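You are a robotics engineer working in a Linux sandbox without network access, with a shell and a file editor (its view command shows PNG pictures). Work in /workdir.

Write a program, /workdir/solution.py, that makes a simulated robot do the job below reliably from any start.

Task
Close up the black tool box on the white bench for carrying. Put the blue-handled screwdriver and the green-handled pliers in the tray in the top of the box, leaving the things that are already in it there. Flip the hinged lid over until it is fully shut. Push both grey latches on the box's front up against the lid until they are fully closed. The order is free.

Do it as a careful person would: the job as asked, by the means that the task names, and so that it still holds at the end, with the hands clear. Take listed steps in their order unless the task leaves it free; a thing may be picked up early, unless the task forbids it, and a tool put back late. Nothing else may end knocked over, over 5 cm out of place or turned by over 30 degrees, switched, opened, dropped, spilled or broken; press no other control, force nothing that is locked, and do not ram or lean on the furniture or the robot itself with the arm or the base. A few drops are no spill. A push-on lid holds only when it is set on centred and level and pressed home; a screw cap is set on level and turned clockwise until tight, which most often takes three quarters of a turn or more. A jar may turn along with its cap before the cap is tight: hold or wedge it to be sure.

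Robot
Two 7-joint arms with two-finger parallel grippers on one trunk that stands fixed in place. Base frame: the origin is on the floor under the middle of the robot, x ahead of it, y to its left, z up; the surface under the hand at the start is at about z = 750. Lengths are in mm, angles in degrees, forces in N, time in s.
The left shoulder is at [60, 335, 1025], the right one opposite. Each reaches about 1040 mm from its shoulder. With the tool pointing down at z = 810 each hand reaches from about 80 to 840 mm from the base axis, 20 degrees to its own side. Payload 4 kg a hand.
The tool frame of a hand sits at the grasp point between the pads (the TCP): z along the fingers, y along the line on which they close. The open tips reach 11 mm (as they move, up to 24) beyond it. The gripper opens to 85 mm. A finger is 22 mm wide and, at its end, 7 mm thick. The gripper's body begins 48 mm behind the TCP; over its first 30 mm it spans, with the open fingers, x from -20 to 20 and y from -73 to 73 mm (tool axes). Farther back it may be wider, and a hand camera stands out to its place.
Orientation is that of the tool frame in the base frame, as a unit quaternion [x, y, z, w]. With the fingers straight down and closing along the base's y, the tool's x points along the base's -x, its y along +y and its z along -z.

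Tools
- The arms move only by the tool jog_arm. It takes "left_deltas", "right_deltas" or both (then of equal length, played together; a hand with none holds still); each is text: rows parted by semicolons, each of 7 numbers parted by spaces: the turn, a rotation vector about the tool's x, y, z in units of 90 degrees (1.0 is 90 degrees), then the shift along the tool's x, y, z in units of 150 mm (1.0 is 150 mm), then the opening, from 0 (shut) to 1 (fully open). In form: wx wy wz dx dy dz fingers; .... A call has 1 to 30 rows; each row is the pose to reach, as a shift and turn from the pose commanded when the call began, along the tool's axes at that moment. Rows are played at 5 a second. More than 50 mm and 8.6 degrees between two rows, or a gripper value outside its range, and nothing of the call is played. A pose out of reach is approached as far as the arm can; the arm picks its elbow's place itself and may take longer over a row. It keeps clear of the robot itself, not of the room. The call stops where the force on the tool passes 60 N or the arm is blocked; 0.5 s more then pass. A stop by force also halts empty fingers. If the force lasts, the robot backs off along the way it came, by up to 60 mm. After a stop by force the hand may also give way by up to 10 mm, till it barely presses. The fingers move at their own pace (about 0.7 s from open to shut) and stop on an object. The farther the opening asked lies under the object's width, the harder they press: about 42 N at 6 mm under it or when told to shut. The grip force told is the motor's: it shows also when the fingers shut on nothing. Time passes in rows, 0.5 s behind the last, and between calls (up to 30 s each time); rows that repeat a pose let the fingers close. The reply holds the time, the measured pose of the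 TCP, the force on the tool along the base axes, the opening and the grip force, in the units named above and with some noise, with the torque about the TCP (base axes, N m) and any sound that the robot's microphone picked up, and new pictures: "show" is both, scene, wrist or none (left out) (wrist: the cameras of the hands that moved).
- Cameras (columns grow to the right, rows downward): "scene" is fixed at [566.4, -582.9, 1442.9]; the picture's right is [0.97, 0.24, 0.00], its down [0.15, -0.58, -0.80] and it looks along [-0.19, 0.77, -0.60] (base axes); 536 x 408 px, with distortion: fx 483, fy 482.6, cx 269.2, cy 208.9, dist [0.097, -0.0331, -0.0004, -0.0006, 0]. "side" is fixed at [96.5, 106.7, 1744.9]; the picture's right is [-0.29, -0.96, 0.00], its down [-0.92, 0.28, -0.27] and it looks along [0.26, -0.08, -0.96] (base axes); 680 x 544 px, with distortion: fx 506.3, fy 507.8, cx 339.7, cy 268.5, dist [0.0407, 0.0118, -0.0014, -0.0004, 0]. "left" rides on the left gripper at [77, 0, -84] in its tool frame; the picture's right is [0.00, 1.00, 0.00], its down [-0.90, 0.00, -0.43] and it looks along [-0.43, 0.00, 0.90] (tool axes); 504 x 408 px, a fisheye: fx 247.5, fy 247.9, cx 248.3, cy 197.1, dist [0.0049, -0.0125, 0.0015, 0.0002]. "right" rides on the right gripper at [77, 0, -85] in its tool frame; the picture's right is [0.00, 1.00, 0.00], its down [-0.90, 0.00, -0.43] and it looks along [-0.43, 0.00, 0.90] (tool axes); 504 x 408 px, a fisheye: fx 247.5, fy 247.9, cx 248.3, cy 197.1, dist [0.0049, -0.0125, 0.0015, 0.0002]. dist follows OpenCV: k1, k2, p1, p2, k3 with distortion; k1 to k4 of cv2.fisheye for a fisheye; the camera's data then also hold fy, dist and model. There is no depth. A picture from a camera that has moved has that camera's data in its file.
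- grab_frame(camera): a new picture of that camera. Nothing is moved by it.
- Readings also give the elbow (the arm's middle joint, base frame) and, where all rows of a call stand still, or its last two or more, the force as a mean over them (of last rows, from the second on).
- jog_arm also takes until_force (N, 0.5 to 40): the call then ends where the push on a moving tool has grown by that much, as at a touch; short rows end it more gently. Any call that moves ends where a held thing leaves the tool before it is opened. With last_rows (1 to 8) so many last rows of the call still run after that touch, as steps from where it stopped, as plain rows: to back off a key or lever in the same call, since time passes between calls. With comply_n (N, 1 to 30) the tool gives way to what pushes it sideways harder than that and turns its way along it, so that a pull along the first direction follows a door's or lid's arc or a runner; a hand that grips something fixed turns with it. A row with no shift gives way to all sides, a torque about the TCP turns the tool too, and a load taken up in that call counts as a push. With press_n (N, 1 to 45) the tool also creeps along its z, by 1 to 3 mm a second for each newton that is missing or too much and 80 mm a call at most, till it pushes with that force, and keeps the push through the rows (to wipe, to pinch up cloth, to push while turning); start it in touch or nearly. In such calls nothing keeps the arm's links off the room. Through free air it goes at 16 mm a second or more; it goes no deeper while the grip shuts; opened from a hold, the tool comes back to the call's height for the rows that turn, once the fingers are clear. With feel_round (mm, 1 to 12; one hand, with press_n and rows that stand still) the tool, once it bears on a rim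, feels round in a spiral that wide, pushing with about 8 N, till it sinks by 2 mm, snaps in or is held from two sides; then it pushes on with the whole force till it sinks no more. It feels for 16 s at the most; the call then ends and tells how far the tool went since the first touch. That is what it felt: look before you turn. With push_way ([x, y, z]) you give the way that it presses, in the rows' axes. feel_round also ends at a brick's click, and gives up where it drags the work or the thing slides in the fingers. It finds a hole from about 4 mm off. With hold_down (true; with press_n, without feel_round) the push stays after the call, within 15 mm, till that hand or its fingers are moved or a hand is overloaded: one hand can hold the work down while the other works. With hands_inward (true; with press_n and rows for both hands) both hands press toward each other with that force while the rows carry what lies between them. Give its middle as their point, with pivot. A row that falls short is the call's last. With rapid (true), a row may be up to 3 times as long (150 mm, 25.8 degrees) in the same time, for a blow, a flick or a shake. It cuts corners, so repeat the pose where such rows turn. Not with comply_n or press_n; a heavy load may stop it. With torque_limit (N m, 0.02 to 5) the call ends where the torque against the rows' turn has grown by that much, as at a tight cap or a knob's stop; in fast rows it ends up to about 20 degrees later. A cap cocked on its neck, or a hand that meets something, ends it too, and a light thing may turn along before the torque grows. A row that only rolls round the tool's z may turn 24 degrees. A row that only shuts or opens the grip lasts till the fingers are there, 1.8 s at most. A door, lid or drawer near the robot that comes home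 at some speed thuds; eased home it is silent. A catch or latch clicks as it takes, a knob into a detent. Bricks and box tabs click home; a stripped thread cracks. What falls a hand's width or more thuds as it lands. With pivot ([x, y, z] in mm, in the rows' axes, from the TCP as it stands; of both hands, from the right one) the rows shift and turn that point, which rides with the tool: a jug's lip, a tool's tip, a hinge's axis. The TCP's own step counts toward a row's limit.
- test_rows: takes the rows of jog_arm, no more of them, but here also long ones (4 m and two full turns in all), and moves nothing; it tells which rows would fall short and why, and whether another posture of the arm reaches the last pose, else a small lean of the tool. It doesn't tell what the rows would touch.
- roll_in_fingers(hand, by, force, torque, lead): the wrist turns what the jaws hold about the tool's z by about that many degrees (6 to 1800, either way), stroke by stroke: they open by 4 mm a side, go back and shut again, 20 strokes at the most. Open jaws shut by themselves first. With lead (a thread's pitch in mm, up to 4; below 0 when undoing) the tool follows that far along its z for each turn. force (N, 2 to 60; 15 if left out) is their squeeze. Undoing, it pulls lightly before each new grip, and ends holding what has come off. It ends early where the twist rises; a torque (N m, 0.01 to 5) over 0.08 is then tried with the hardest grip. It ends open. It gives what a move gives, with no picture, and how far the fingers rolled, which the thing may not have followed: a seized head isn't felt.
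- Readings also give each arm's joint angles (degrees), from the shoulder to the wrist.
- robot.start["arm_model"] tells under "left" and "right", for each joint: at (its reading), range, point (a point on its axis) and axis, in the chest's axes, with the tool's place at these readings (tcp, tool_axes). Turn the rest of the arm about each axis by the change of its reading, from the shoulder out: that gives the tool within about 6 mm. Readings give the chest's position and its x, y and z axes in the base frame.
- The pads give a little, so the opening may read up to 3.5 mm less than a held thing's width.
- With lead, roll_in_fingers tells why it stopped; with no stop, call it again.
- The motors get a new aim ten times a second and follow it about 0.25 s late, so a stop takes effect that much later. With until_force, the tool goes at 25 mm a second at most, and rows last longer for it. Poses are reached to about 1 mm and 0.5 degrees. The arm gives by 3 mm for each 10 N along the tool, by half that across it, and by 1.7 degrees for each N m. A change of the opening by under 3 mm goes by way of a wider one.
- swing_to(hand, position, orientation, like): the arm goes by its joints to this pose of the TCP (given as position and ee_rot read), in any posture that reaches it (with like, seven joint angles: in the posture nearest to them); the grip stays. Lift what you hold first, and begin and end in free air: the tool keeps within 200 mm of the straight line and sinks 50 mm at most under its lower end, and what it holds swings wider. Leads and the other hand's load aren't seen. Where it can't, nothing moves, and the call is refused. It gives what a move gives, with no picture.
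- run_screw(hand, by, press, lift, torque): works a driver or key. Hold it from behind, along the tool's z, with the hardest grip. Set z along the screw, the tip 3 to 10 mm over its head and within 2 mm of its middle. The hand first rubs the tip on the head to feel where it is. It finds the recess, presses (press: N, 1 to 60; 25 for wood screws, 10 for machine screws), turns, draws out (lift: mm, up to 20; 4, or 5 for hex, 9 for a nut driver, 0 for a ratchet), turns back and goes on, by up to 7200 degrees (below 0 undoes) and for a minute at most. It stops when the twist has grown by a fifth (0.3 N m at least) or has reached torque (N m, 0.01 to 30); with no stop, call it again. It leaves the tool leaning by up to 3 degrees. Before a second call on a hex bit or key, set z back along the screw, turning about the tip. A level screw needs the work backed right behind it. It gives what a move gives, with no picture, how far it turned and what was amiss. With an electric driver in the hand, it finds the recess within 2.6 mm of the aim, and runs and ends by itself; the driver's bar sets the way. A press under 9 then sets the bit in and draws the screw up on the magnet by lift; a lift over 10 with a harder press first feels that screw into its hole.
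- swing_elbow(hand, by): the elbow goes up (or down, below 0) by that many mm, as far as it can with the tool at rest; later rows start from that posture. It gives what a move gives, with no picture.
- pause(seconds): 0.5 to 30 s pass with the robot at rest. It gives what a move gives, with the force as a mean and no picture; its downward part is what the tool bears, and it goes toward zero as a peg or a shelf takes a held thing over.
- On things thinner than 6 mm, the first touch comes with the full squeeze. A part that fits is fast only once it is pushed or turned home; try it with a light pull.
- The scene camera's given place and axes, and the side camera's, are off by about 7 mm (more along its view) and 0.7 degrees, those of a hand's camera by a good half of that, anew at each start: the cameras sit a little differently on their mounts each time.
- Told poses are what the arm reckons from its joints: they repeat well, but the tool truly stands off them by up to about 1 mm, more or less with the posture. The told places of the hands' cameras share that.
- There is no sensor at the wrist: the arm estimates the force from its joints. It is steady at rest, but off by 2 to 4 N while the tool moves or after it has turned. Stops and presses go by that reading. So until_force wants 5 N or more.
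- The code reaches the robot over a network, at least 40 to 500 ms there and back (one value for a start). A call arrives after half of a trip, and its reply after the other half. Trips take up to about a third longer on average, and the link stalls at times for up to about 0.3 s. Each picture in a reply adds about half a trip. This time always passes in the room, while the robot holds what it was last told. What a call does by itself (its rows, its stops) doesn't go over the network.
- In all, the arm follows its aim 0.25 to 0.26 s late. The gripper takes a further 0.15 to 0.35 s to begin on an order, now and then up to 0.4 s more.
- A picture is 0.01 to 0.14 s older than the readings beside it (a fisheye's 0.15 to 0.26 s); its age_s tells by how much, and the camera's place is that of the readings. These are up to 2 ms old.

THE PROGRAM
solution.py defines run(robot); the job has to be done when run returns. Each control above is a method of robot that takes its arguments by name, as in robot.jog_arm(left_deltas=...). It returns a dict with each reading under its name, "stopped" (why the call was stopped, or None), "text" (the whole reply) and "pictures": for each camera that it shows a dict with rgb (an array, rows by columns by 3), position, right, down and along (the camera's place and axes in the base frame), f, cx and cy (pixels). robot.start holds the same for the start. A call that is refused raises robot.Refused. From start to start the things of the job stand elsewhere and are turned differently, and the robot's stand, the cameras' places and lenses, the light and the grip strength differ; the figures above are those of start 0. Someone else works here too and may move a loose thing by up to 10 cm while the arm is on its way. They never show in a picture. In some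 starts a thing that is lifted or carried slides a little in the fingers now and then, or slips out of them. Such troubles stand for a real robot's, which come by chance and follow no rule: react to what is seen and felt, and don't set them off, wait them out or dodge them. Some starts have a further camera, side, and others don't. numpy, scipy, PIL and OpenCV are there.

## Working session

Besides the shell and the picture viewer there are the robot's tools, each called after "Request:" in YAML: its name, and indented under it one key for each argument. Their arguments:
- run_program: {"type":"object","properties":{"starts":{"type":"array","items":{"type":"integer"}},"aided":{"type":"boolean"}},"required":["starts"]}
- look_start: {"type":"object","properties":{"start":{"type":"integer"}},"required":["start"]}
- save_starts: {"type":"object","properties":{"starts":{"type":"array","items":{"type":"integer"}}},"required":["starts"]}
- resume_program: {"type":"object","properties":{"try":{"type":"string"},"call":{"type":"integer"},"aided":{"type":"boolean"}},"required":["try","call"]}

Start 0 reads:
time_s: 0.0
left_position: [376.4, 264.0, 1141.2]
left_ee_rot: [0.001, 1.0, 0.0, 0.0]
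left_contact_force: [0.0, 0.0, 0.0]
left_torque: [0.0, 0.0, 0.0]
left_opening: 85.2
left_grip_force: 0.0
left_joint angles: [4.6, 1.4, -7.2, 87.7, 0.2, 90.9, 168.3]
left_elbow: [69.9, 335.1, 1445.1]
right_position: [372.4, -53.8, 1197.2]
right_ee_rot: [0.0, 1.0, 0.0, 0.0]
right_contact_force: [0.0, 0.0, 0.0]
right_torque: [0.0, 0.0, 0.0]
right_opening: 85.2
right_grip_force: 0.2
right_joint angles: [40.2, 15.5, -1.6, 60.5, 0.4, 104.0, 138.3]
right_elbow: [148.9, -262.0, 1430.0]
chest position: [-0.0, 0.0, 1024.9]
chest axes: [[1.0, -0.0002, 0.0], [0.0002, 1.0, 0.0], [0.0, 0.0, 1.0]]
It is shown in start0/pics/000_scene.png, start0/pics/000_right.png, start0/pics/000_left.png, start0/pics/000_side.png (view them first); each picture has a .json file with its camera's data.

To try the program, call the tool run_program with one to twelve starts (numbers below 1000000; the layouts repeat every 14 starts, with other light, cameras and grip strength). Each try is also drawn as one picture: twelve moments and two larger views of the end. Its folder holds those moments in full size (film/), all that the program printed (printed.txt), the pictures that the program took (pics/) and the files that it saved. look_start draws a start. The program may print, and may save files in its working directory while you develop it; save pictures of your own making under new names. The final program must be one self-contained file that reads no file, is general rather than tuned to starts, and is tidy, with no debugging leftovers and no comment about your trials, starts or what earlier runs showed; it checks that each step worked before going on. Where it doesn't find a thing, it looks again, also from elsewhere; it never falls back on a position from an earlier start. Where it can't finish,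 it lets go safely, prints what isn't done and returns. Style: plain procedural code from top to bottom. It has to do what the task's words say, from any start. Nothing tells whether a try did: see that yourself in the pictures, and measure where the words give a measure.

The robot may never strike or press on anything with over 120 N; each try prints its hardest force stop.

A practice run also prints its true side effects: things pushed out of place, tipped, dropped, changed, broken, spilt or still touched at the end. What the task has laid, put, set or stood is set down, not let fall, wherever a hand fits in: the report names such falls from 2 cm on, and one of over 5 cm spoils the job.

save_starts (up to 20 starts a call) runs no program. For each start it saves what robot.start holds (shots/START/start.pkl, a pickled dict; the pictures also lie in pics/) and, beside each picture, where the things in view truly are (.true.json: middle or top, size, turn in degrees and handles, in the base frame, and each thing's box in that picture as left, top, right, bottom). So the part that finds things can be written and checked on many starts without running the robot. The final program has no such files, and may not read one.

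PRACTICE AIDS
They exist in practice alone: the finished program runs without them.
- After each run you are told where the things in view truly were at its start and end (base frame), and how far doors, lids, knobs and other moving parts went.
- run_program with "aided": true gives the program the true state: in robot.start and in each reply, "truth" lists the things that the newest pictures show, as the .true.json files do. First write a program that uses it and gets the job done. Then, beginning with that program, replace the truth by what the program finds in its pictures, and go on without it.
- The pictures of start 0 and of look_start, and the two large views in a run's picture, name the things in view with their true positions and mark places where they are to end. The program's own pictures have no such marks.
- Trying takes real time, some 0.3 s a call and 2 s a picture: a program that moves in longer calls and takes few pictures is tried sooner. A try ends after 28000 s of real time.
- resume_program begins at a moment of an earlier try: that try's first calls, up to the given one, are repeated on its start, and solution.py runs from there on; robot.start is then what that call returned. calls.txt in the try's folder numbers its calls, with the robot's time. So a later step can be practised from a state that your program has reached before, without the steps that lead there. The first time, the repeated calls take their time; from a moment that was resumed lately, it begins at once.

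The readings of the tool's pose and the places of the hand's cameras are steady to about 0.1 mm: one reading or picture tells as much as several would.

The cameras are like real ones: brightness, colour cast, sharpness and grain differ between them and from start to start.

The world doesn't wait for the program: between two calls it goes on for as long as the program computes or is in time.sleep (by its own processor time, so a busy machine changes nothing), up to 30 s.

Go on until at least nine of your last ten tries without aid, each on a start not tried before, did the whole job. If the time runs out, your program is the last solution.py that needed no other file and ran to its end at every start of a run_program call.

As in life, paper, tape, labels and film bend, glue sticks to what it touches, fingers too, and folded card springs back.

```bash
cd /workdir && ls -laR . | head -50 && cat start0/pics/*.json; nproc; free -g; python3 -V
```

```text
.:
total 16
drwxr-xr-x  4 agent agent 4096 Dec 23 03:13 .
drwxr-xr-x 22 root  root  4096 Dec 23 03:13 ..
drwxr-xr-x  2 agent agent 4096 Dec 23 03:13 pics
drwxr-xr-x  3 agent agent 4096 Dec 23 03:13 start0

./pics:
total 8
drwxr-xr-x 2 agent agent 4096 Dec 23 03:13 .
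drwxr-xr-x 4 agent agent 4096 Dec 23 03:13 ..

./start0:
total 12
drwxr-xr-x 3 agent agent 4096 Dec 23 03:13 .
drwxr-xr-x 4 agent agent 4096 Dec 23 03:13 ..
drwxr-xr-x 2 agent agent 4096 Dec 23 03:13 pics

./start0/pics:
total 1528
drwxr-xr-x 2 agent agent   4096 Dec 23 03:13 .
drwxr-xr-x 3 agent agent   4096 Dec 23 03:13 ..
-rw-r--r-- 1 agent agent    271 Jan  1  1970 000_left.json
-rw-r--r-- 1 agent agent 305511 Jan  1  1970 000_left.png
-rw-r--r-- 1 agent agent    270 Jan  1  1970 000_right.json
-rw-r--r-- 1 agent agent 344088 Jan  1  1970 000_right.png
-rw-r--r-- 1 agent agent    275 Jan  1  1970 000_scene.json
-rw-r--r-- 1 agent agent 355941 Jan  1  1970 000_scene.png
-rw-r--r-- 1 agent agent    274 Jan  1  1970 000_side.json
-rw-r--r-- 1 agent agent 526954 Jan  1  1970 000_side.png
{"position": [299.9, 263.5, 1225.3], "right": [0.0018, 1.0, -0.0008], "down": [0.9022, -0.0013, 0.4314], "along": [0.4314, -0.0015, -0.9022], "f": 247.5, "cx": 248.3, "cy": 197.1, "fy": 247.9, "dist": [0.0049, -0.0125, 0.0015, 0.0002], "model": "fisheye", "age_s": 0.243}{"position": [296.3, -53.6, 1281.6], "right": [0.0008, 1.0, -0.0006], "down": [0.9024, -0.0005, 0.4308], "along": [0.4308, -0.001, -0.9024], "f": 247.5, "cx": 248.3, "cy": 197.1, "fy": 247.9, "dist": [0.0049, -0.0125, 0.0015, 0.0002], "model": "fisheye", "age_s": 0.246}{"position": [566.4, -582.9, 1442.9], "right": [0.9699, 0.2437, 0.0], "down": [0.1469, -0.5846, -0.7979], "along": [-0.1944, 0.7738, -0.6028], "f": 483.0, "cx": 269.2, "cy": 208.9, "fy": 482.6, "dist": [0.097, -0.0331, -0.0004, -0.0006, 0], "model": "radial", "age_s": 0.111}{"position": [96.5, 106.7, 1744.9], "right": [-0.2875, -0.9578, 0.0], "down": [-0.921, 0.2765, -0.2745], "along": [0.2629, -0.0789, -0.9616], "f": 506.3, "cx": 339.7, "cy": 268.5, "fy":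 507.8, "dist": [0.0407, 0.0118, -0.0014, -0.0004, 0], "model": "radial", "age_s": 0.091}2
               total        used        free      shared  buff/cache   available
Mem:               3           0           3           0           0           3
Swap:              0           0           0
Python 3.13.15
```

View /workdir/start0/pics/000_scene.png

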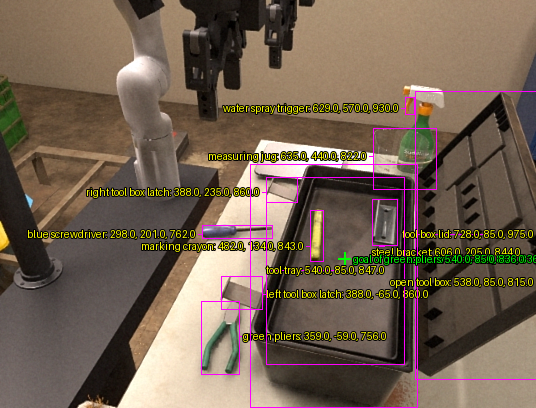

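View /workdir/start0/pics/000_right.png

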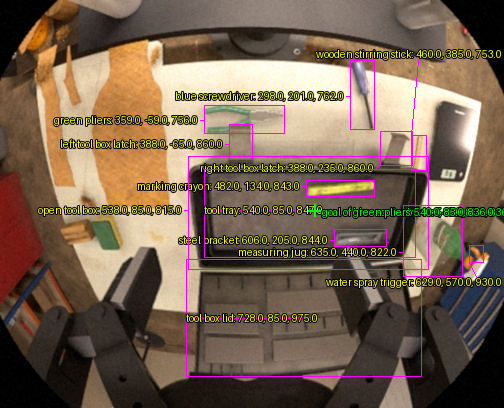

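View /workdir/start0/pics/000_left.png

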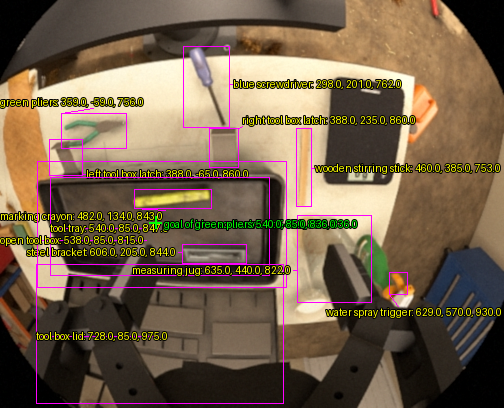

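View /workdir/start0/pics/000_side.png

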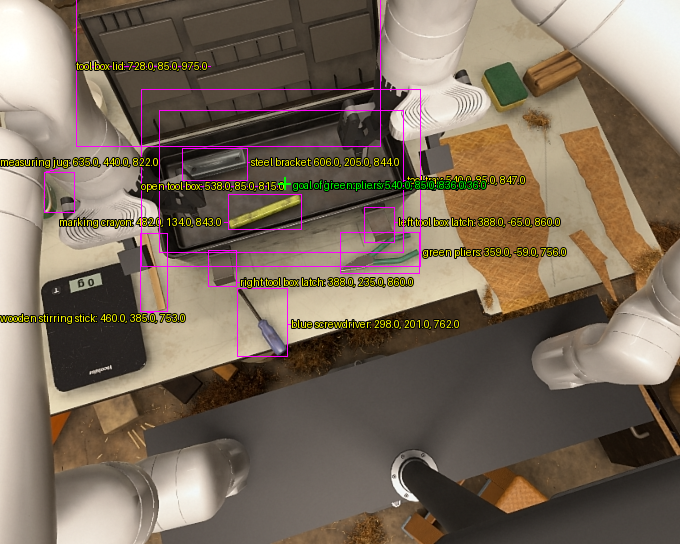

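Request:
save_starts:
  starts: [0,1,2,3,4,5,6,7,8,9,10,11,12,13,14,15,16,17,18,19]

```text
shots/0: start.pkl, pics/000_scene.true.json, pics/000_right.true.json, pics/000_left.true.json, pics/000_side.true.json
shots/1: start.pkl, pics/000_scene.true.json, pics/000_right.true.json, pics/000_left.true.json, pics/000_side.true.json
shots/2: start.pkl, pics/000_scene.true.json, pics/000_right.true.json, pics/000_left.true.json, pics/000_side.true.json
shots/3: start.pkl, pics/000_scene.true.json, pics/000_right.true.json, pics/000_left.true.json, pics/000_side.true.json
shots/4: start.pkl, pics/000_scene.true.json, pics/000_right.true.json, pics/000_left.true.json, pics/000_side.true.json
shots/5: start.pkl, pics/000_scene.true.json, pics/000_right.true.json, pics/000_left.true.json, pics/000_side.true.json
shots/6: start.pkl, pics/000_scene.true.json, pics/000_right.true.json, pics/000_left.true.json, pics/000_side.true.json
shots/7: start.pkl, pics/000_scene.true.json, pics/000_right.true.json, pics/000_left.true.json, pics/000_side.true.json
shots/8: start.pkl, pics/000_scene.true.json, pics/000_right.true.json, pics/000_left.true.json, pics/000_side.true.json
shots/9: start.pkl, pics/000_scene.true.json, pics/000_right.true.json, pics/000_left.true.json, pics/000_side.true.json
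shots/10: start.pkl, pics/000_scene.true.json, pics/000_right.true.json, pics/000_left.true.json, pics/000_side.true.json
shots/11: start.pkl, pics/000_scene.true.json, pics/000_right.true.json, pics/000_left.true.json, pics/000_side.true.json
shots/12: start.pkl, pics/000_scene.true.json, pics/000_right.true.json, pics/000_left.true.json, pics/000_side.true.json
shots/13: start.pkl, pics/000_scene.true.json, pics/000_right.true.json, pics/000_left.true.json, pics/000_side.true.json
shots/14: start.pkl, pics/000_scene.true.json, pics/000_right.true.json, pics/000_left.true.json, pics/000_side.true.json
shots/15: start.pkl, pics/000_scene.true.json, pics/000_right.true.json, pics/000_left.true.json, pics/000_side.true.json
shots/16: start.pkl, pics/000_scene.true.json, pics/000_right.true.json, pics/000_left.true.json, pics/000_side.true.json
shots/17: start.pkl, pics/000_scene.true.json, pics/000_right.true.json, pics/000_left.true.json, pics/000_side.true.json
shots/18: start.pkl, pics/000_scene.true.json, pics/000_right.true.json, pics/000_left.true.json, pics/000_side.true.json
shots/19: start.pkl, pics/000_scene.true.json, pics/000_right.true.json, pics/000_left.true.json, pics/000_side.true.json
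```

```bash
cd /workdir && ls -R shots/0; cat shots/0/pics/000_right.true.json; python3 -c "
import pickle
s=pickle.load(open('shots/0/start.pkl','rb'))
for k,v in s.items():
    if k=='pictures':
        for c,p in v.items(): print(c,{a:(b if a!='rgb' else b.shape) for a,b in p.items()})
    else: print(k,repr(v))
"; pip list 2>/dev/null
```

```text
shots/0:
pics
start.pkl

shots/0/pics:
000_left.json
000_left.png
000_left.true.json
000_right.json
000_right.png
000_right.true.json
000_scene.json
000_scene.png
000_scene.true.json
000_side.json
000_side.png
000_side.true.json
{"time_s": 0.0, "things": [{"name": "blue screwdriver", "centre": [298.0, 201.0, 762.0], "size": [155.0, 25.0, 25.0], "yaw": 19.0, "tilt": 0, "foot_top_z": [750.0, 775.0], "box": [350, 60, 374, 129]}, {"name": "tool box tray", "top": [540.0, 85.0, 836.0], "size": [400.0, 170.0], "yaw": 90.0}, {"name": "green pliers", "centre": [359.0, -59.0, 756.0], "size": [163.0, 63.0, 15.0], "yaw": 95.0, "tilt": 0, "foot_top_z": [748.0, 764.0], "box": [204, 105, 284, 133]}, {"name": "tool box lid", "centre": [728.0, 85.0, 975.0], "handles": [[759.0, 85.0, 955.0]], "moves": "turns", "axis": [0.0, 1.0, 0.0], "pivot": [655.0, 85.0, 882.0], "now": 119.0, "shut_open": [0.0, 119.0], "box": [186, 259, 421, 376]}, {"name": "left tool box latch", "centre": [388.0, -65.0, 860.0], "handles": [[361.0, -65.0, 860.0]], "moves": "turns", "axis": [0.0, -1.0, 0.0], "pivot": [421.0, -65.0, 851.0], "now": 75.4, "shut_open": [0.0, 165.0], "box": [229, 124, 252, 159]}, {"name": "right tool box latch", "centre": [388.0, 235.0, 860.0], "handles": [[361.0, 235.0, 860.0]], "moves": "turns", "axis": [0.0, -1.0, 0.0], "pivot": [421.0, 235.0, 851.0], "now": 75.4, "shut_open": [0.0, 165.0], "box": [380, 131, 412, 165]}, {"name": "marking crayon",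 "centre": [482.0, 134.0, 843.0], "size": [144.0, 17.0, 15.0], "yaw": 96.0, "tilt": 0, "foot_top_z": [836.0, 851.0], "box": [306, 180, 374, 196]}, {"name": "steel bracket", "centre": [606.0, 205.0, 844.0], "size": [121.0, 40.0, 16.0], "yaw": 90.0, "tilt": 0, "foot_top_z": [836.0, 852.0], "box": [334, 229, 386, 246]}, {"name": "tool tray", "centre": [540.0, 85.0, 847.0], "size": [436.0, 192.0, 30.0], "yaw": 90.0, "tilt": 0, "foot_top_z": [832.0, 862.0], "box": [204, 169, 415, 257]}, {"name": "wooden stirring stick", "centre": [460.0, 385.0, 753.0], "size": [170.0, 16.0, 7.0], "yaw": 2.0, "tilt": 0, "foot_top_z": [750.0, 757.0], "box": [411, 135, 426, 170]}, {"name": "open tool box", "centre": [538.0, 85.0, 815.0], "size": [480.0, 230.0, 130.0], "yaw": 90.0, "tilt": 0, "foot_top_z": [750.0, 880.0], "box": [188, 156, 428, 269]}, {"name": "measuring jug", "centre": [635.0, 440.0, 822.0], "size": [173.0, 120.0, 145.0], "yaw": -30.0, "tilt": 0, "foot_top_z": [750.0, 895.0], "handles": [[705.0, 400.0, 830.0]], "box": [403, 205, 462, 276]}, {"name": "water spray trigger", "centre": [629.0, 570.0, 930.0], "handles": [[623.0, 570.0, 925.0]], "moves": "turns", "axis": [0.0, -1.0, 0.0], "pivot": [634.0, 570.0, 953.0], "now": -0.0, "shut_open": [0.0, 20.0], "box": [469, 245, 483, 262]}]}stopped None
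text 'time_s: 0.0\nleft_position: [376.4, 264.0, 1141.2]\nleft_ee_rot: [0.001, 1.0, 0.0, 0.0]\nleft_contact_force: [0.0, 0.0, 0.0]\nleft_torque: [0.0, 0.0, 0.0]\nleft_opening: 85.2\nleft_grip_force: 0.0\nleft_joint angles: [4.6, 1.4, -7.2, 87.7, 0.2, 90.9, 168.3]\nleft_elbow: [69.9, 335.1, 1445.1]\nright_position: [372.4, -53.8, 1197.2]\nright_ee_rot: [0.0, 1.0, 0.0, 0.0]\nright_contact_force: [0.0, 0.0, 0.0]\nright_torque: [0.0, 0.0, 0.0]\nright_opening: 85.2\nright_grip_force: 0.2\nright_joint angles: [40.2, 15.5, -1.6, 60.5, 0.4, 104.0, 138.3]\nright_elbow: [148.9, -262.0, 1430.0]\nchest position: [-0.0, 0.0, 1024.9]\nchest axes: [[1.0, -0.0002, 0.0], [0.0002, 1.0, 0.0], [0.0, 0.0, 1.0]]'
time_s 0.0
left_position [376.4, 264.0, 1141.2]
left_ee_rot [0.001, 1.0, 0.0, 0.0]
left_contact_force [0.0, 0.0, 0.0]
left_torque [0.0, 0.0, 0.0]
left_opening 85.2
left_grip_force 0.0
left_joint angles [4.6, 1.4, -7.2, 87.7, 0.2, 90.9, 168.3]
left_elbow [69.9, 335.1, 1445.1]
right_position [372.4, -53.8, 1197.2]
right_ee_rot [0.0, 1.0, 0.0, 0.0]
right_contact_force [0.0, 0.0, 0.0]
right_torque [0.0, 0.0, 0.0]
right_opening 85.2
right_grip_force 0.2
right_joint angles [40.2, 15.5, -1.6, 60.5, 0.4, 104.0, 138.3]
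right_elbow [148.9, -262.0, 1430.0]
chest position [-0.0, 0.0, 1024.9]
chest axes [[1.0, -0.0002, 0.0], [0.0002, 1.0, 0.0], [0.0, 0.0, 1.0]]
scene {'position': array([ 566.4, -582.9, 1442.9]), 'right': array([0.9699, 0.2437, 0.    ]), 'down': array([ 0.1469, -0.5846, -0.7979]), 'along': array([-0.1944,  0.7738, -0.6028]), 'f': 483.0, 'cx': 269.2, 'cy': 208.9, 'fy': 482.6, 'dist': array([ 0.097 , -0.0331, -0.0004, -0.0006,  0.    ]), 'model': 'radial', 'age_s': 0.111, 'rgb': (408, 536, 3)}
right {'position': array([ 296.3,  -53.6, 1281.6]), 'right': array([ 8.e-04,  1.e+00, -6.e-04]), 'down': array([ 9.024e-01, -5.000e-04,  4.308e-01]), 'along': array([ 0.4308, -0.001 , -0.9024]), 'f': 247.5, 'cx': 248.3, 'cy': 197.1, 'fy': 247.9, 'dist': array([ 0.0049, -0.0125,  0.0015,  0.0002]), 'model': 'fisheye', 'age_s': 0.246, 'rgb': (408, 504, 3)}
left {'position': array([ 299.9,  263.5, 1225.3]), 'right': array([ 1.8e-03,  1.0e+00, -8.0e-04]), 'down': array([ 0.9022, -0.0013,  0.4314]), 'along': array([ 0.4314, -0.0015, -0.9022]), 'f': 247.5, 'cx': 248.3, 'cy': 197.1, 'fy': 247.9, 'dist': array([ 0.0049, -0.0125,  0.0015,  0.0002]), 'model': 'fisheye', 'age_s': 0.243, 'rgb': (408, 504, 3)}
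side {'position': array([  96.5,  106.7, 1744.9]), 'right': array([-0.2875, -0.9578,  0.    ]), 'down': array([-0.921 ,  0.2765, -0.2745]), 'along': array([ 0.2629, -0.0789, -0.9616]), 'f': 506.3, 'cx': 339.7, 'cy': 268.5, 'fy': 507.8, 'dist': array([ 0.0407,  0.0118, -0.0014, -0.0004,  0.    ]), 'model': 'radial', 'age_s': 0.091, 'rgb': (544, 680, 3)}
arm_model {'left': {'at': [4.57, 1.41, -7.22, 87.66, 0.21, 90.91, 168.27], 'range': [[-175.0, 175.0], [-126.0, 126.0], [-175.0, 175.0], [2.0, 145.0], [-175.0, 175.0], [-117.0, 117.0], [-175.0, 175.0]], 'point': [[60.0, 330.0, -128.4], [60.4, 335.4, 0.0], [66.1, 341.3, 210.3], [69.9, 334.6, 420.7], [272.6, 285.8, 424.1], [376.3, 264.0, 425.9], [376.4, 263.9, 258.4]], 'axis': [[0.0, 0.0, -1.0], [0.0797, 0.9968, 0.0], [0.0245, -0.002, 0.9997], [0.2044, 0.9789, -0.0031], [0.9788, -0.2044, 0.0166], [0.2044, 0.9789, 0.0006], [0.0008, 0.0004, -1.0]], 'slides': [False, False, False, False, False, False, False], 'tcp': [376.5, 264.0, 116.4], 'tool_axes': [[-1.0, 0.0011, -0.0008], [0.0011, 1.0, 0.0004], [0.0008, 0.0004, -1.0]]}, 'right': {'at': [40.24, 15.49, -1.63, 60.5, 0.45, 103.97, 138.28], 'range': [[-175.0, 175.0], [-126.0, 126.0], [-175.0, 175.0], [2.0, 145.0], [-175.0, 175.0], [-117.0, 117.0], [-175.0, 175.0]], 'point': [[60.0, -330.0, -128.4], [63.5, -334.1, 0.0], [110.5, -302.7, 202.7], [149.1, -261.6, 405.5], [295.8, -122.3, 456.1], [372.4, -53.8, 481.7], [372.4, -53.6, 314.3]], 'axis': [[0.0, 0.0, 1.0], [-0.6461, 0.7633, 0.0], [-0.2038, -0.1725, -0.9637], [-0.6668, 0.7452, 0.0076], [-0.7243, -0.6455, -0.2423], [-0.6654, 0.7465, 0.0], [-0.0006, -0.0006, 1.0]], 'slides': [False, False, False, False, False, False, False], 'tcp': [372.5, -53.5, 172.2], 'tool_axes': [[-1.0, 0.0002, -0.0006], [0.0002, 1.0, 0.0006], [0.0006, 0.0006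, -1.0]]}}
```

```bash
cd /workdir && cat > /workdir/common.py <<'E'
import json,pickle,glob,numpy as np
def truth(s):
    d={}
    for f in sorted(glob.glob(f'/workdir/shots/{s}/pics/*.true.json')):
        for t in json.load(open(f))['things']:
            t=dict(t); t.pop('box',None); d[t['name']]=t
    return d
def start(s): return pickle.load(open(f'/workdir/shots/{s}/start.pkl','rb'))
E
python3 -c "
from common import *
for s in range(16):
    st=start(s)
    print('=====',s,st['left_position'],st['right_position'],st['chest position'],st['chest axes'][0],list(st['pictures']),st['pictures']['scene']['position'])
    for n,t in sorted(truth(s).items()):
        if 'pivot' in t: print('  ',n,t['pivot'],t['axis'],t['now'],t['shut_open'],t['handles'])
        else: print('  ',n,t.get('centre',t.get('top')),t['size'],t['yaw'],t.get('foot_top_z'))
" | sed 's/\.0//g'; python3 -c "
import cv2,scipy,numpy;print(cv2.__version__,scipy.__version__,numpy.__version__)
import importlib
for m in ['matplotlib','sklearn','torch','mujoco','skimage','numba']:
    try: importlib.import_module(m); print(m,'ok')
    except Exception as e: print(m,'no')
"
```

```text
===== 0 [376.4, 264, 1141.2] [372.4, -53.8, 1197.2] [-0, 0, 1024.9] [1, -0002, 0] ['scene', 'right', 'left', 'side'] [ 566.4 -582.9 1442.9]
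   blue screwdriver [298, 201, 762] [155, 25, 25] 19 [750, 775]
   green pliers [359, -59, 756] [163, 63, 15] 95 [748, 764]
   left tool box latch [421, -65, 851] [0, -1, 0] 75.4 [0, 165] [[361, -65, 860]]
   marking crayon [482, 134, 843] [144, 17, 15] 96 [836, 851]
   measuring jug [635, 440, 822] [173, 120, 145] -30 [750, 895]
   open tool box [538, 85, 815] [480, 230, 130] 90 [750, 880]
   right tool box latch [421, 235, 851] [0, -1, 0] 75.4 [0, 165] [[361, 235, 860]]
   steel bracket [606, 205, 844] [121, 40, 16] 90 [836, 852]
   tool box lid [655, 85, 882] [0, 1, 0] 119 [0, 119] [[759, 85, 955]]
   tool box tray [540, 85, 836] [400, 170] 90 None
   tool tray [540, 85, 847] [436, 192, 30] 90 [832, 862]
   water spray trigger [634, 570, 953] [0, -1, 0] -0 [0, 20] [[623, 570, 925]]
   wooden stirring stick [460, 385, 753] [170, 16, 7] 2 [750, 757]
===== 1 [341.5, 157.5, 1215.6] [355.6, -120.7, 1180.9] [-0.1, 0.1, 1024.7] [1, -0002, 0] ['scene', 'right', 'left', 'side'] [ 993.5  154.  1636.3]
   blue screwdriver [333, 248, 762] [155, 25, 25] -151 [750, 775]
   green pliers [339, -139, 756] [163, 63, 15] 10 [748, 764]
   left tool box latch [456, -170, 851] [0, -1, 0] 75.4 [0, 165] [[396, -170, 860]]
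   marking crayon [517, 29, 843] [144, 17, 15] 96 [836, 851]
   right tool box latch [456, 130, 851] [0, -1, 0] 75.4 [0, 165] [[396, 130, 860]]
   tool box lid [689, -20, 882] [0, 1, 0] 119 [0, 119] [[794, -20, 955]]
   tool box tray [575, -20, 836] [400, 170] 90 None
   tool tray [575, -20, 847] [436, 192, 30] 90 [832, 862]
===== 2 [409.2, 210.1, 1141.2] [447.7, -105.6, 1120.1] [0.1, -0.2, 1024.7] [1, -0002, 0] ['scene', 'right', 'left', 'side'] [ 949.9   20.3 1577.4]
   blue screwdriver [315, 269, 762] [155, 25, 25] 97 [750, 775]
   green pliers [305, -46, 756] [163, 63, 15] 169 [748, 764]
   left tool box latch [421, -117, 851] [0, -1, 0] 75.4 [0, 165] [[361, -117, 860]]
   marking crayon [482, 82, 843] [144, 17, 15] 96 [836, 851]
   measuring jug [635, 390, 822] [173, 120, 145] -30 [750, 895]
   open tool box [538, 33, 815] [480, 230, 130] 90 [750, 880]
   right tool box latch [421, 183, 851] [0, -1, 0] 75.4 [0, 165] [[361, 183, 860]]
   steel bracket [606, 153, 844] [121, 40, 16] 90 [836, 852]
   tool box lid [655, 33, 882] [0, 1, 0] 119 [0, 119] [[759, 33, 955]]
   tool box tray [540, 33, 836] [400, 170] 90 None
   tool tray [540, 33, 847] [436, 192, 30] 90 [832, 862]
   water spray trigger [634, 520, 953] [0, -1, 0] -0 [0, 20] [[623, 520, 925]]
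   wooden stirring stick [460, 335, 753] [170, 16, 7] 2 [750, 757]
===== 3 [358.4, 113.6, 1163] [341.6, -158, 1173.7] [0.1, 0.1, 1024.7] [1, -0002, 0] ['scene', 'right', 'left', 'side'] [ 556.9 -493.  1616.1]
   blue screwdriver [391, 164, 762] [155, 25, 25] -114 [750, 775]
   green pliers [337, -140, 756] [163, 63, 15] 23 [748, 764]
   left tool box latch [462, -170, 851] [0, -1, 0] 75.4 [0, 165] [[402, -170, 860]]
   marking crayon [523, 29, 843] [144, 17, 15] 96 [836, 851]
   open tool box [579, -20, 815] [480, 230, 130] 90 [750, 880]
   right tool box latch [462, 130, 851] [0, -1, 0] 75.4 [0, 165] [[402, 130, 860]]
   steel bracket [647, 100, 844] [121, 40, 16] 90 [836, 852]
   tool box lid [695, -20, 882] [0, 1, 0] 119 [0, 119] [[800, -20, 955]]
   tool box tray [581, -20, 836] [400, 170] 90 None
   tool tray [581, -20, 847] [436, 192, 30] 90 [832, 862]
===== 4 [411.3, 205.4, 1151.9] [423.7, -180.8, 1120.2] [-0.1, -0.1, 1024.6] [1, 0, 0] ['scene', 'right', 'left', 'side'] [ 452.5   79.1 1775.4]
   blue screwdriver [358, 157, 762] [155, 25, 25] 88 [750, 775]
   green pliers [279, -2, 756] [163, 63, 15] -88 [748, 764]
   left tool box latch [386, -170, 851] [0, -1, 0] 75.4 [0, 165] [[326, -170, 860]]
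4.12.0 1.16.1 2.3.5
matplotlib no
sklearn no
torch no
mujoco ok
skimage no
numba noTraceback (most recent call last):
  File "<string>", line 8, in <module>
    else: print('  ',n,t.get('centre',t.get('top')),t['size'],t['yaw'],t.get('foot_top_z'))
                                                    ~^^^^^^^^
KeyError: 'size'
```

```bash
cd /workdir && python3 -c "
from common import *
for s in range(4,16):
    st=start(s)
    print('=====',s,st['left_position'],st['right_position'],st['chest position'],list(st['pictures']),st['pictures']['scene']['position'])
    for n,t in sorted(truth(s).items()):
        if n in('tool tray','tool box tray','right tool box latch'): continue
        if 'pivot' in t: print('  ',n,t['pivot'],t['axis'],t['now'])
        else: print('  ',n,t.get('centre',t.get('top')),t.get('size'),t.get('yaw'),t.get('foot_top_z'))
" | sed 's/\.0\b//g'
python3 -c "
from common import *
from PIL import Image
import cv2
for part in range(2):
    ims=[]
    for s in range(part*8,part*8+8):
        im=start(s)['pictures']['scene']['rgb']
        im=cv2.resize(im,(536,408)).copy(); cv2.putText(im,str(s),(5,25),0,0.9,(255,0,0),2)
        ims.append(im)
    ims.append(ims[0]*0)
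    Image.fromarray(np.vstack([np.hstack(ims[i:i+3]) for i in (0,3,6)])).save(f'pics/scenes{part}.png')
"
```

```text
===== 4 [411.3, 205.4, 1151.9] [423.7, -180.8, 1120.2] [-0.1, -0.1, 1024.6] ['scene', 'right', 'left', 'side'] [ 452.5   79.1 1775.4]
   blue screwdriver [358, 157, 762] [155, 25, 25] 88 [750, 775]
   green pliers [279, -2, 756] [163, 63, 15] -88 [748, 764]
   left tool box latch [386, -170, 851] [0, -1, 0] 75.4
   long coir sheet [375, -379, 751] None None None
   marking crayon [447, 29, 843] [144, 17, 15] 96 [836, 851]
   measuring jug [635, 390, 822] [173, 120, 145] -30 [750, 895]
   open tool box [503, -20, 815] [480, 230, 130] 90 [750, 880]
   pale coir ply [365, -379, 752] None None None
   steel bracket [571, 100, 844] [121, 40, 16] 90 [836, 852]
   tiny coir wisp [216, -298, 754] None None None
   tool box lid [620, -20, 882] [0, 1, 0] 119
   water spray trigger [634, 520, 953] [0, -1, 0] -0
   wooden stirring stick [460, 335, 753] [170, 16, 7] 2 [750, 757]
===== 5 [339.7, 162.3, 1179.4] [421.4, -185, 1120.3] [0.1, -0, 1024.7] ['scene', 'right', 'left', 'side'] [1180.2 -767.4 2155.3]
   blue screwdriver [345, 139, 762] [155, 25, 25] -128 [750, 775]
   green pliers [363, -127, 756] [163, 63, 15] 122 [748, 764]
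   left tool box latch [462, -170, 851] [0, -1, 0] 75.4
   long coir sheet [375, -379, 751] None None None
   marking crayon [523, 29, 843] [144, 17, 15] 96 [836, 851]
   open tool box [579, -20, 815] [480, 230, 130] 90 [750, 880]
   pale coir ply [365, -379, 752] None None None
   tiny coir wisp [216, -298, 754] None None None
   tool box lid [695, -20, 882] [0, 1, 0] 119
===== 6 [352.3, 132.3, 1204.9] [351.6, -133.3, 1153.6] [0.1, 0.1, 1024.7] ['scene', 'right', 'left', 'side'] [ 831.7 -493.5 1485.8]
   blue screwdriver [369, 169, 762] [155, 25, 25] 99 [750, 775]
   green pliers [301, -7, 756] [163, 63, 15] -144 [748, 764]
   left tool box latch [468, -170, 851] [0, -1, 0] 75.4
   marking crayon [529, 29, 843] [144, 17, 15] 96 [836, 851]
   open tool box [585, -20, 815] [480, 230, 130] 90 [750, 880]
   tool box lid [701, -20, 882] [0, 1, 0] 119
===== 7 [403.6, 220.6, 1163.3] [436, -147.2, 1119.5] [-0, -0.1, 1024.8] ['scene', 'right', 'left', 'side'] [1065.6  540.7 1808.5]
   blue screwdriver [314, 110, 762] [155, 25, 25] 8 [750, 775]
   green pliers [323, -30, 756] [163, 63, 15] 180 [748, 764]
   left tool box latch [451, -120, 851] [0, -1, 0] 75.4
   long coir sheet [375, -329, 751] None None None
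   marking crayon [512, 79, 843] [144, 17, 15] 96 [836, 851]
   open tool box [568, 30, 815] [480, 230, 130] 90 [750, 880]
   pale coir ply [365, -329, 752] None None None
   steel bracket [636, 150, 844] [121, 40, 16] 90 [836, 852]
   tiny coir wisp [216, -248, 754] None None None
   tool box lid [685, 30, 882] [0, 1, 0] 119
   wooden stirring stick [460, 385, 753] [170, 16, 7] 2 [750, 757]
===== 8 [443.4, 123, 1119.8] [397.7, -230.8, 1152.5] [-0.1, -0.2, 1024.6] ['scene', 'right', 'left', 'side'] [ 986.7 -226.1 1547.5]
   blue screwdriver [372, 161, 762] [155, 25, 25] 93 [750, 775]
   green pliers [338, -122, 756] [163, 63, 15] -98 [748, 764]
   left tool box latch [469, -170, 851] [0, -1, 0] 75.4
   long coir sheet [375, -379, 751] None None None
   marking crayon [530, 29, 843] [144, 17, 15] 96 [836, 851]
   measuring jug [635, 390, 822] [173, 120, 145] -30 [750, 895]
   open tool box [586, -20, 815] [480, 230, 130] 90 [750, 880]
   pale coir ply [365, -379, 752] None None None
   steel bracket [654, 100, 844] [121, 40, 16] 90 [836, 852]
   tiny coir wisp [216, -298, 754] None None None
   tool box lid [703, -20, 882] [0, 1, 0] 119
   wooden stirring stick [460, 335, 753] [170, 16, 7] 2 [750, 757]
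===== 9 [396.8, 232.2, 1152.2] [410.7, -207.3, 1120.8] [0.1, -0, 1024.9] ['scene', 'right', 'left', 'side'] [1050.2 -107.3 1919.9]
   blue screwdriver [320, 67, 762] [155, 25, 25] -4 [750, 775]
   green pliers [306, -94, 756] [163, 63, 15] 133 [748, 764]
   left tool box latch [421, -127, 851] [0, -1, 0] 75.4
   long coir sheet [375, -379, 751] None None None
   marking crayon [482, 72, 843] [144, 17, 15] 96 [836, 851]
   measuring jug [635, 390, 822] [173, 120, 145] -30 [750, 895]
   open tool box [538, 23, 815] [480, 230, 130] 90 [750, 880]
   pale coir ply [365, -379, 752] None None None
   steel bracket [606, 143, 844] [121, 40, 16] 90 [836, 852]
   tiny coir wisp [216, -298, 754] None None None
   tool box lid [655, 23, 882] [0, 1, 0] 119
   water spray trigger [634, 520, 953] [0, -1, 0] -0
   wooden stirring stick [460, 335, 753] [170, 16, 7] 2 [750, 757]
===== 10 [430.2, 160, 1119.5] [336.7, -168, 1203.1] [-0.1, -0.1, 1024.7] ['scene', 'right', 'left', 'side'] [ 818.4  329.9 1606.1]
   blue screwdriver [362, 20, 762] [155, 25, 25] 103 [750, 775]
   green pliers [384, -144, 756] [163, 63, 15] -172 [748, 764]
   left tool box latch [483, -170, 851] [0, -1, 0] 75.4
   marking crayon [544, 29, 843] [144, 17, 15] 96 [836, 851]
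   measuring jug [635, 390, 822] [173, 120, 145] -30 [750, 895]
   open tool box [600, -20, 815] [480, 230, 130] 90 [750, 880]
   steel bracket [668, 100, 844] [121, 40, 16] 90 [836, 852]
   tool box lid [716, -20, 882] [0, 1, 0] 119
   wooden stirring stick [460, 335, 753] [170, 16, 7] 2 [750, 757]
===== 11 [310.2, 212.5, 1234.8] [449.9, -95.7, 1120.4] [-0.1, -0.1, 1024.8] ['scene', 'right', 'left', 'side'] [ 937.2  879.6 1590.6]
   blue screwdriver [304, 113, 762] [155, 25, 25] 165 [750, 775]
   green pliers [331, -45, 756] [163, 63, 15] -89 [748, 764]
   left tool box latch [421, -81, 851] [0, -1, 0] 75.4
   long coir sheet [375, -329, 751] None None None
   marking crayon [482, 118, 843] [144, 17, 15] 96 [836, 851]
   open tool box [538, 69, 815] [480, 230, 130] 90 [750, 880]
   pale coir ply [365, -329, 752] None None None
   steel bracket [606, 189, 844] [121, 40, 16] 90 [836, 852]
   tool box lid [655, 69, 882] [0, 1, 0] 119
===== 12 [399.5, 227.4, 1120.2] [352.7, -130, 1194.6] [-0.1, -0, 1024.7] ['scene', 'right', 'left', 'side'] [ 756.2  653.6 1500.7]
   blue screwdriver [350, 246, 762] [155, 25, 25] -138 [750, 775]
   green pliers [355, -94, 756] [163, 63, 15] -177 [748, 764]
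   left tool box latch [482, -120, 851] [0, -1, 0] 75.4
   marking crayon [543, 79, 843] [144, 17, 15] 96 [836, 851]
   measuring jug [635, 440, 822] [173, 120, 145] -30 [750, 895]
   open tool box [599, 30, 815] [480, 230, 130] 90 [750, 880]
   steel bracket [667, 150, 844] [121, 40, 16] 90 [836, 852]
   tool box lid [716, 30, 882] [0, 1, 0] 119
   wooden stirring stick [460, 385, 753] [170, 16, 7] 2 [750, 757]
===== 13 [393.3, 238.1, 1185.3] [433.8, -152.3, 1119.5] [0, 0, 1024.7] ['scene', 'right', 'left', 'side'] [1087.6   70.5 1921.6]
   blue screwdriver [330, 168, 762] [155, 25, 25] -3 [750, 775]
   green pliers [304, -43, 756] [163, 63, 15] -157 [748, 764]
   left tool box latch [421, -125, 851] [0, -1, 0] 75.4
   long coir sheet [375, -379, 751] None None None
   marking crayon [482, 74, 843] [144, 17, 15] 96 [836, 851]
   open tool box [538, 25, 815] [480, 230, 130] 90 [750, 880]
   pale coir ply [365, -379, 752] None None None
   steel bracket [606, 145, 844] [121, 40, 16] 90 [836, 852]
   tool box lid [655, 25, 882] [0, 1, 0] 119
   water spray trigger [634, 520, 953] [0, -1, 0] -0
   wooden stirring stick [460, 335, 753] [170, 16, 7] 2 [750, 757]
===== 14 [398.8, 229.1, 1120.2] [368.3, -78.7, 1202.6] [0, 0, 1024.8] ['scene', 'right', 'left', 'side'] [ 830.6 -708.5 1735.3]
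   blue screwdriver [298, 201, 762] [155, 25, 25] 19 [750, 775]
   green pliers [359, -59, 756] [163, 63, 15] 95 [748, 764]
   left tool box latch [421, -65, 851] [0, -1, 0] 75.4
   marking crayon [482, 134, 843] [144, 17, 15] 96 [836, 851]
   measuring jug [635, 440, 822] [173, 120, 145] -30 [750, 895]
   open tool box [538, 85, 815] [480, 230, 130] 90 [750, 880]
   steel bracket [606, 205, 844] [121, 40, 16] 90 [836, 852]
   tool box lid [655, 85, 882] [0, 1, 0] 119
   wooden stirring stick [460, 385, 753] [170, 16, 7] 2 [750, 757]
===== 15 [346.2, 146.9, 1188.9] [344, -152.7, 1167.9] [-0.1, -0, 1024.7] ['scene', 'right', 'left', 'side'] [1049.9  667.2 1808.7]
   blue screwdriver [333, 248, 762] [155, 25, 25] -151 [750, 775]
   green pliers [339, -139, 756] [163, 63, 15] 10 [748, 764]
   left tool box latch [456, -170, 851] [0, -1, 0] 75.4
   marking crayon [517, 29, 843] [144, 17, 15] 96 [836, 851]
   tool box lid [689, -20, 882] [0, 1, 0] 119
```

View /workdir/pics/scenes0.png

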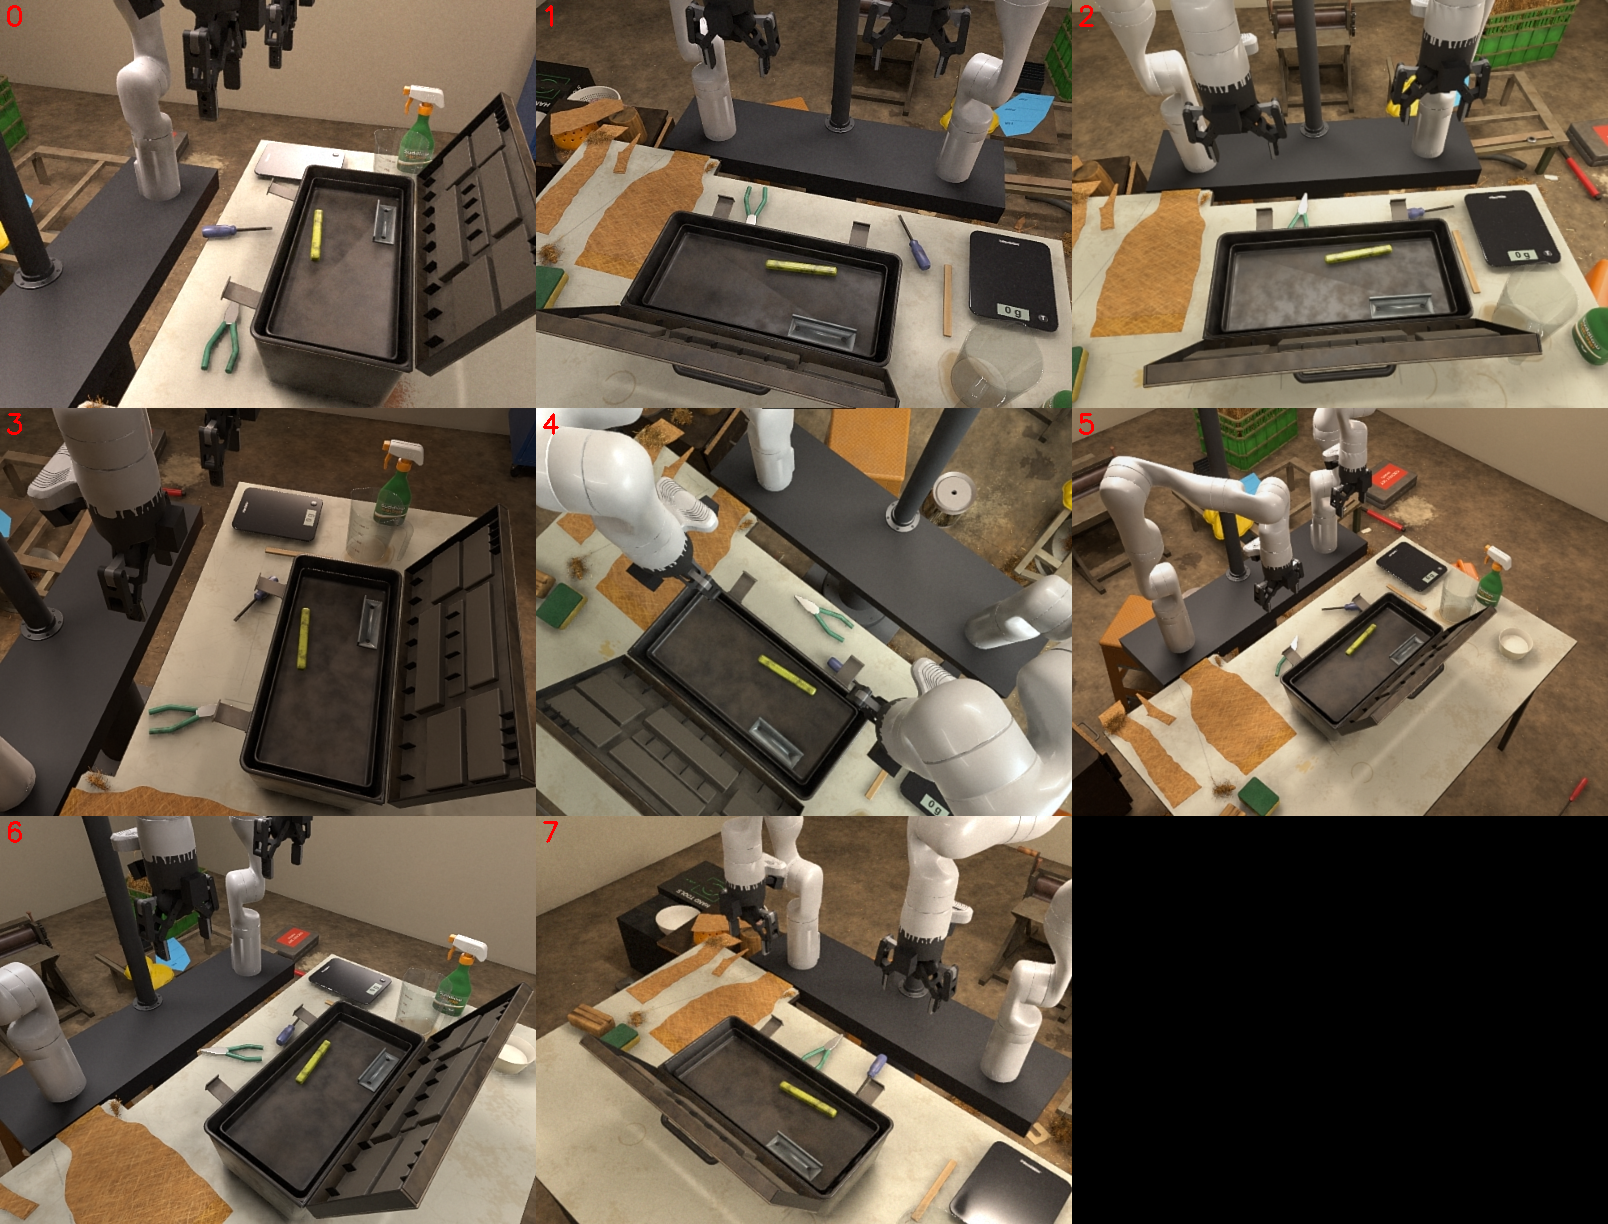

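View /workdir/pics/scenes1.png

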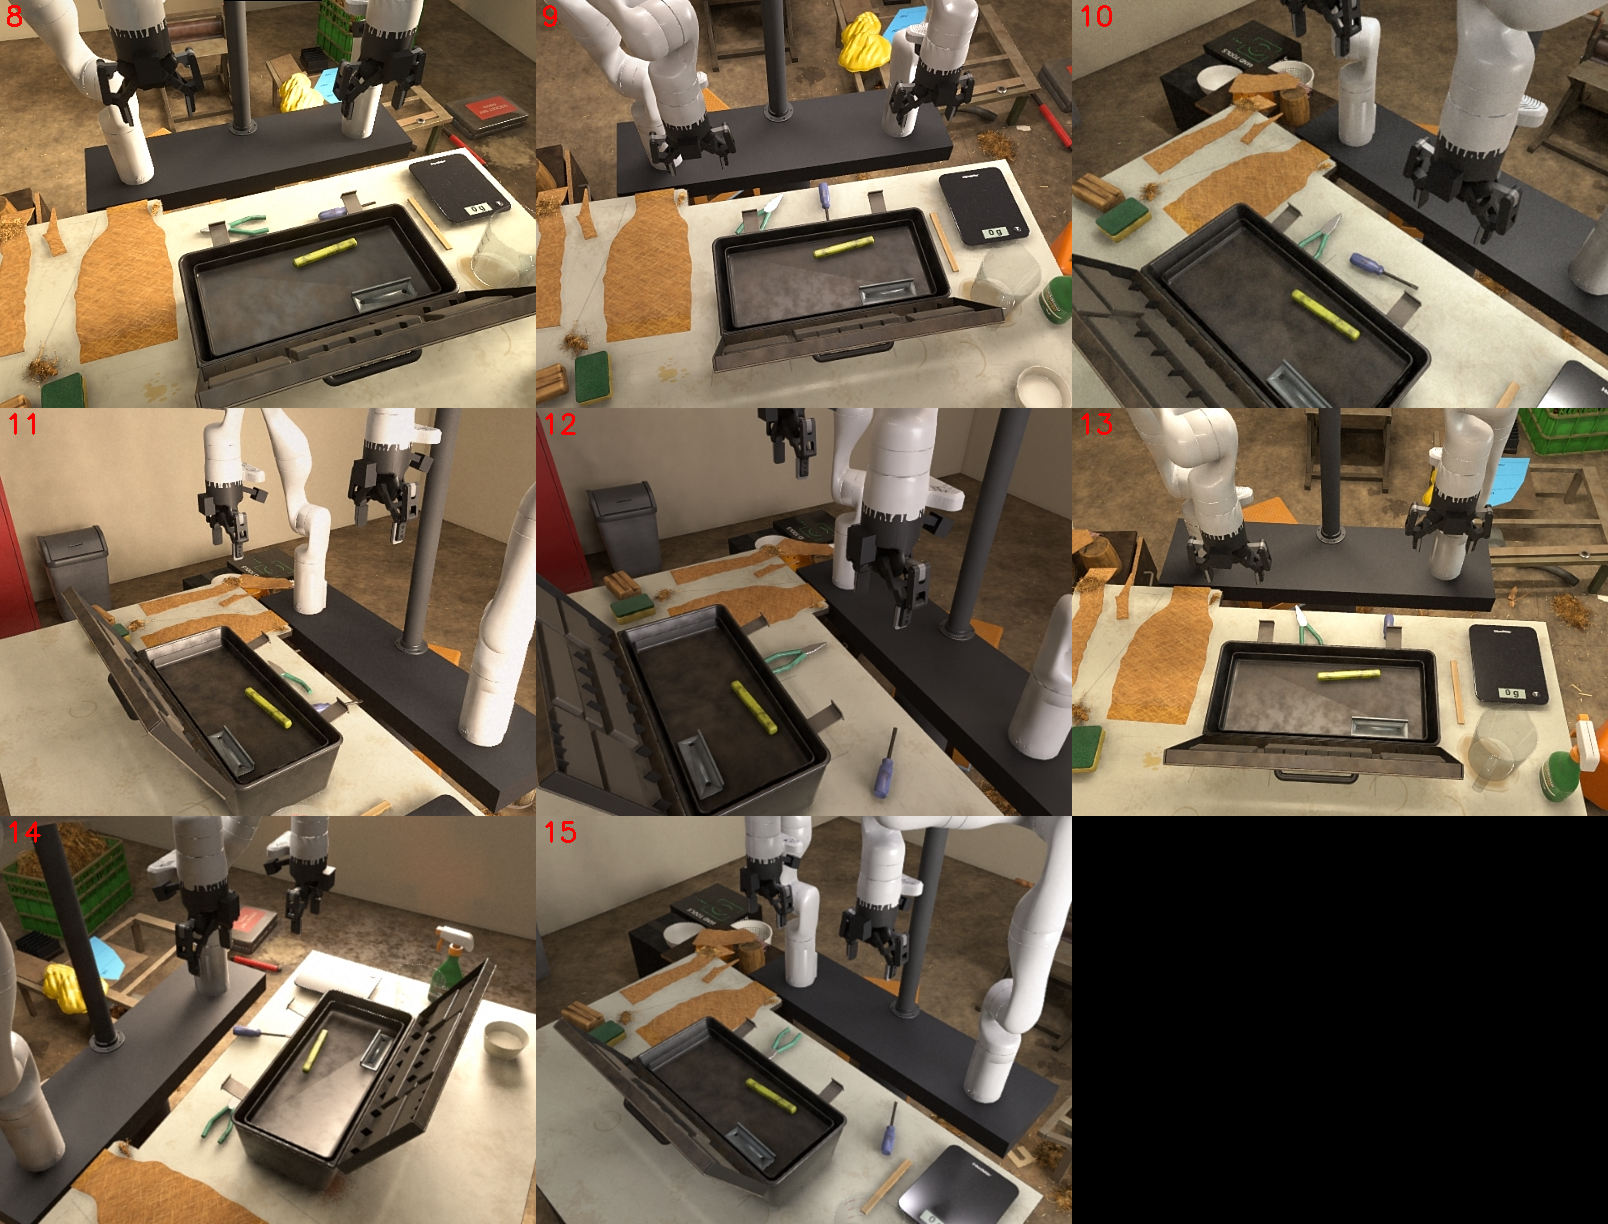

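```bash
cd /workdir && python3 -c "
from common import *
from PIL import Image
import cv2
ims=[]
for s in (3,4,5,8,10,11):
  for c in ('left','right'):
    p=start(s)['pictures'][c]; im=p['rgb']; print(s,c,im.shape,p['f'],p['model'],p['dist'],p['position']-np.array(start(s)[c+'_position']),p['along'])
    im=cv2.resize(im,(504,408)).copy(); cv2.putText(im,str(s)+c,(5,25),0,0.9,(255,0,0),2)
    ims.append(im)
Image.fromarray(np.vstack([np.hstack(ims[i:i+4]) for i in (0,4,8)])).save(f'pics/hands.png')
def crop(s,c,b,k):
    im=start(s)['pictures'][c]['rgb'][b[1]:b[3],b[0]:b[2]]
    return cv2.resize(im,None,fx=k,fy=k,interpolation=cv2.INTER_CUBIC)
a=np.hstack([crop(0,'scene',(336,80,536,400),3),crop(3,'scene',(336,80,536,400),3),crop(11,'scene',(50,88,250,408),3)])
a=(255*(a/255.)**0.6).astype(np.uint8)
Image.fromarray(a).save('pics/lid.png')
"
```

```text
3 left (408, 504, 3) 247.5 fisheye [ 0.0049 -0.0125  0.0015  0.0002] [-77.    0.3  84.6] [ 4.302e-01 -8.000e-04 -9.027e-01]
3 right (408, 504, 3) 247.5 fisheye [ 0.0049 -0.0125  0.0015  0.0002] [-77.4  -0.1  84.4] [ 4.303e-01 -5.000e-04 -9.027e-01]
4 left (408, 504, 3) 247.5 fisheye [ 0.0049 -0.0125  0.0015  0.0002] [-76.4  -0.2  84.4] [ 0.4313  0.0013 -0.9023]
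4 right (408, 504, 3) 247.5 fisheye [ 0.0049 -0.0125  0.0015  0.0002] [-76.4   0.3  84.5] [ 4.331e-01  6.000e-04 -9.014e-01]
5 left (408, 504, 3) 247.5 fisheye [ 0.0049 -0.0125  0.0015  0.0002] [-77.2   0.1  84.2] [ 4.299e-01 -5.000e-04 -9.029e-01]
5 right (408, 504, 3) 247.5 fisheye [ 0.0049 -0.0125  0.0015  0.0002] [-77.6   0.1  84.7] [ 4.305e-01  4.000e-04 -9.026e-01]
8 left (408, 504, 3) 247.5 fisheye [ 0.0049 -0.0125  0.0015  0.0002] [-76.8   0.6  84.1] [ 4.303e-01 -2.000e-04 -9.026e-01]
8 right (408, 504, 3) 247.5 fisheye [ 0.0049 -0.0125  0.0015  0.0002] [-77.4   0.1  84.5] [ 4.289e-01 -4.000e-04 -9.033e-01]
10 left (408, 504, 3) 247.5 fisheye [ 0.0049 -0.0125  0.0015  0.0002] [-76.7  -0.2  84.6] [ 4.286e-01 -3.000e-04 -9.035e-01]
10 right (408, 504, 3) 247.5 fisheye [ 0.0049 -0.0125  0.0015  0.0002] [-76.5  -0.2  84.6] [ 4.305e-01  4.000e-04 -9.027e-01]
11 left (408, 504, 3) 247.5 fisheye [ 0.0049 -0.0125  0.0015  0.0002] [-76.9  -0.3  84.3] [ 0.4291  0.     -0.9032]
11 right (408, 504, 3) 247.5 fisheye [ 0.0049 -0.0125  0.0015  0.0002] [-76.4  -0.3  84.3] [ 0.4309 -0.0022 -0.9024]
```

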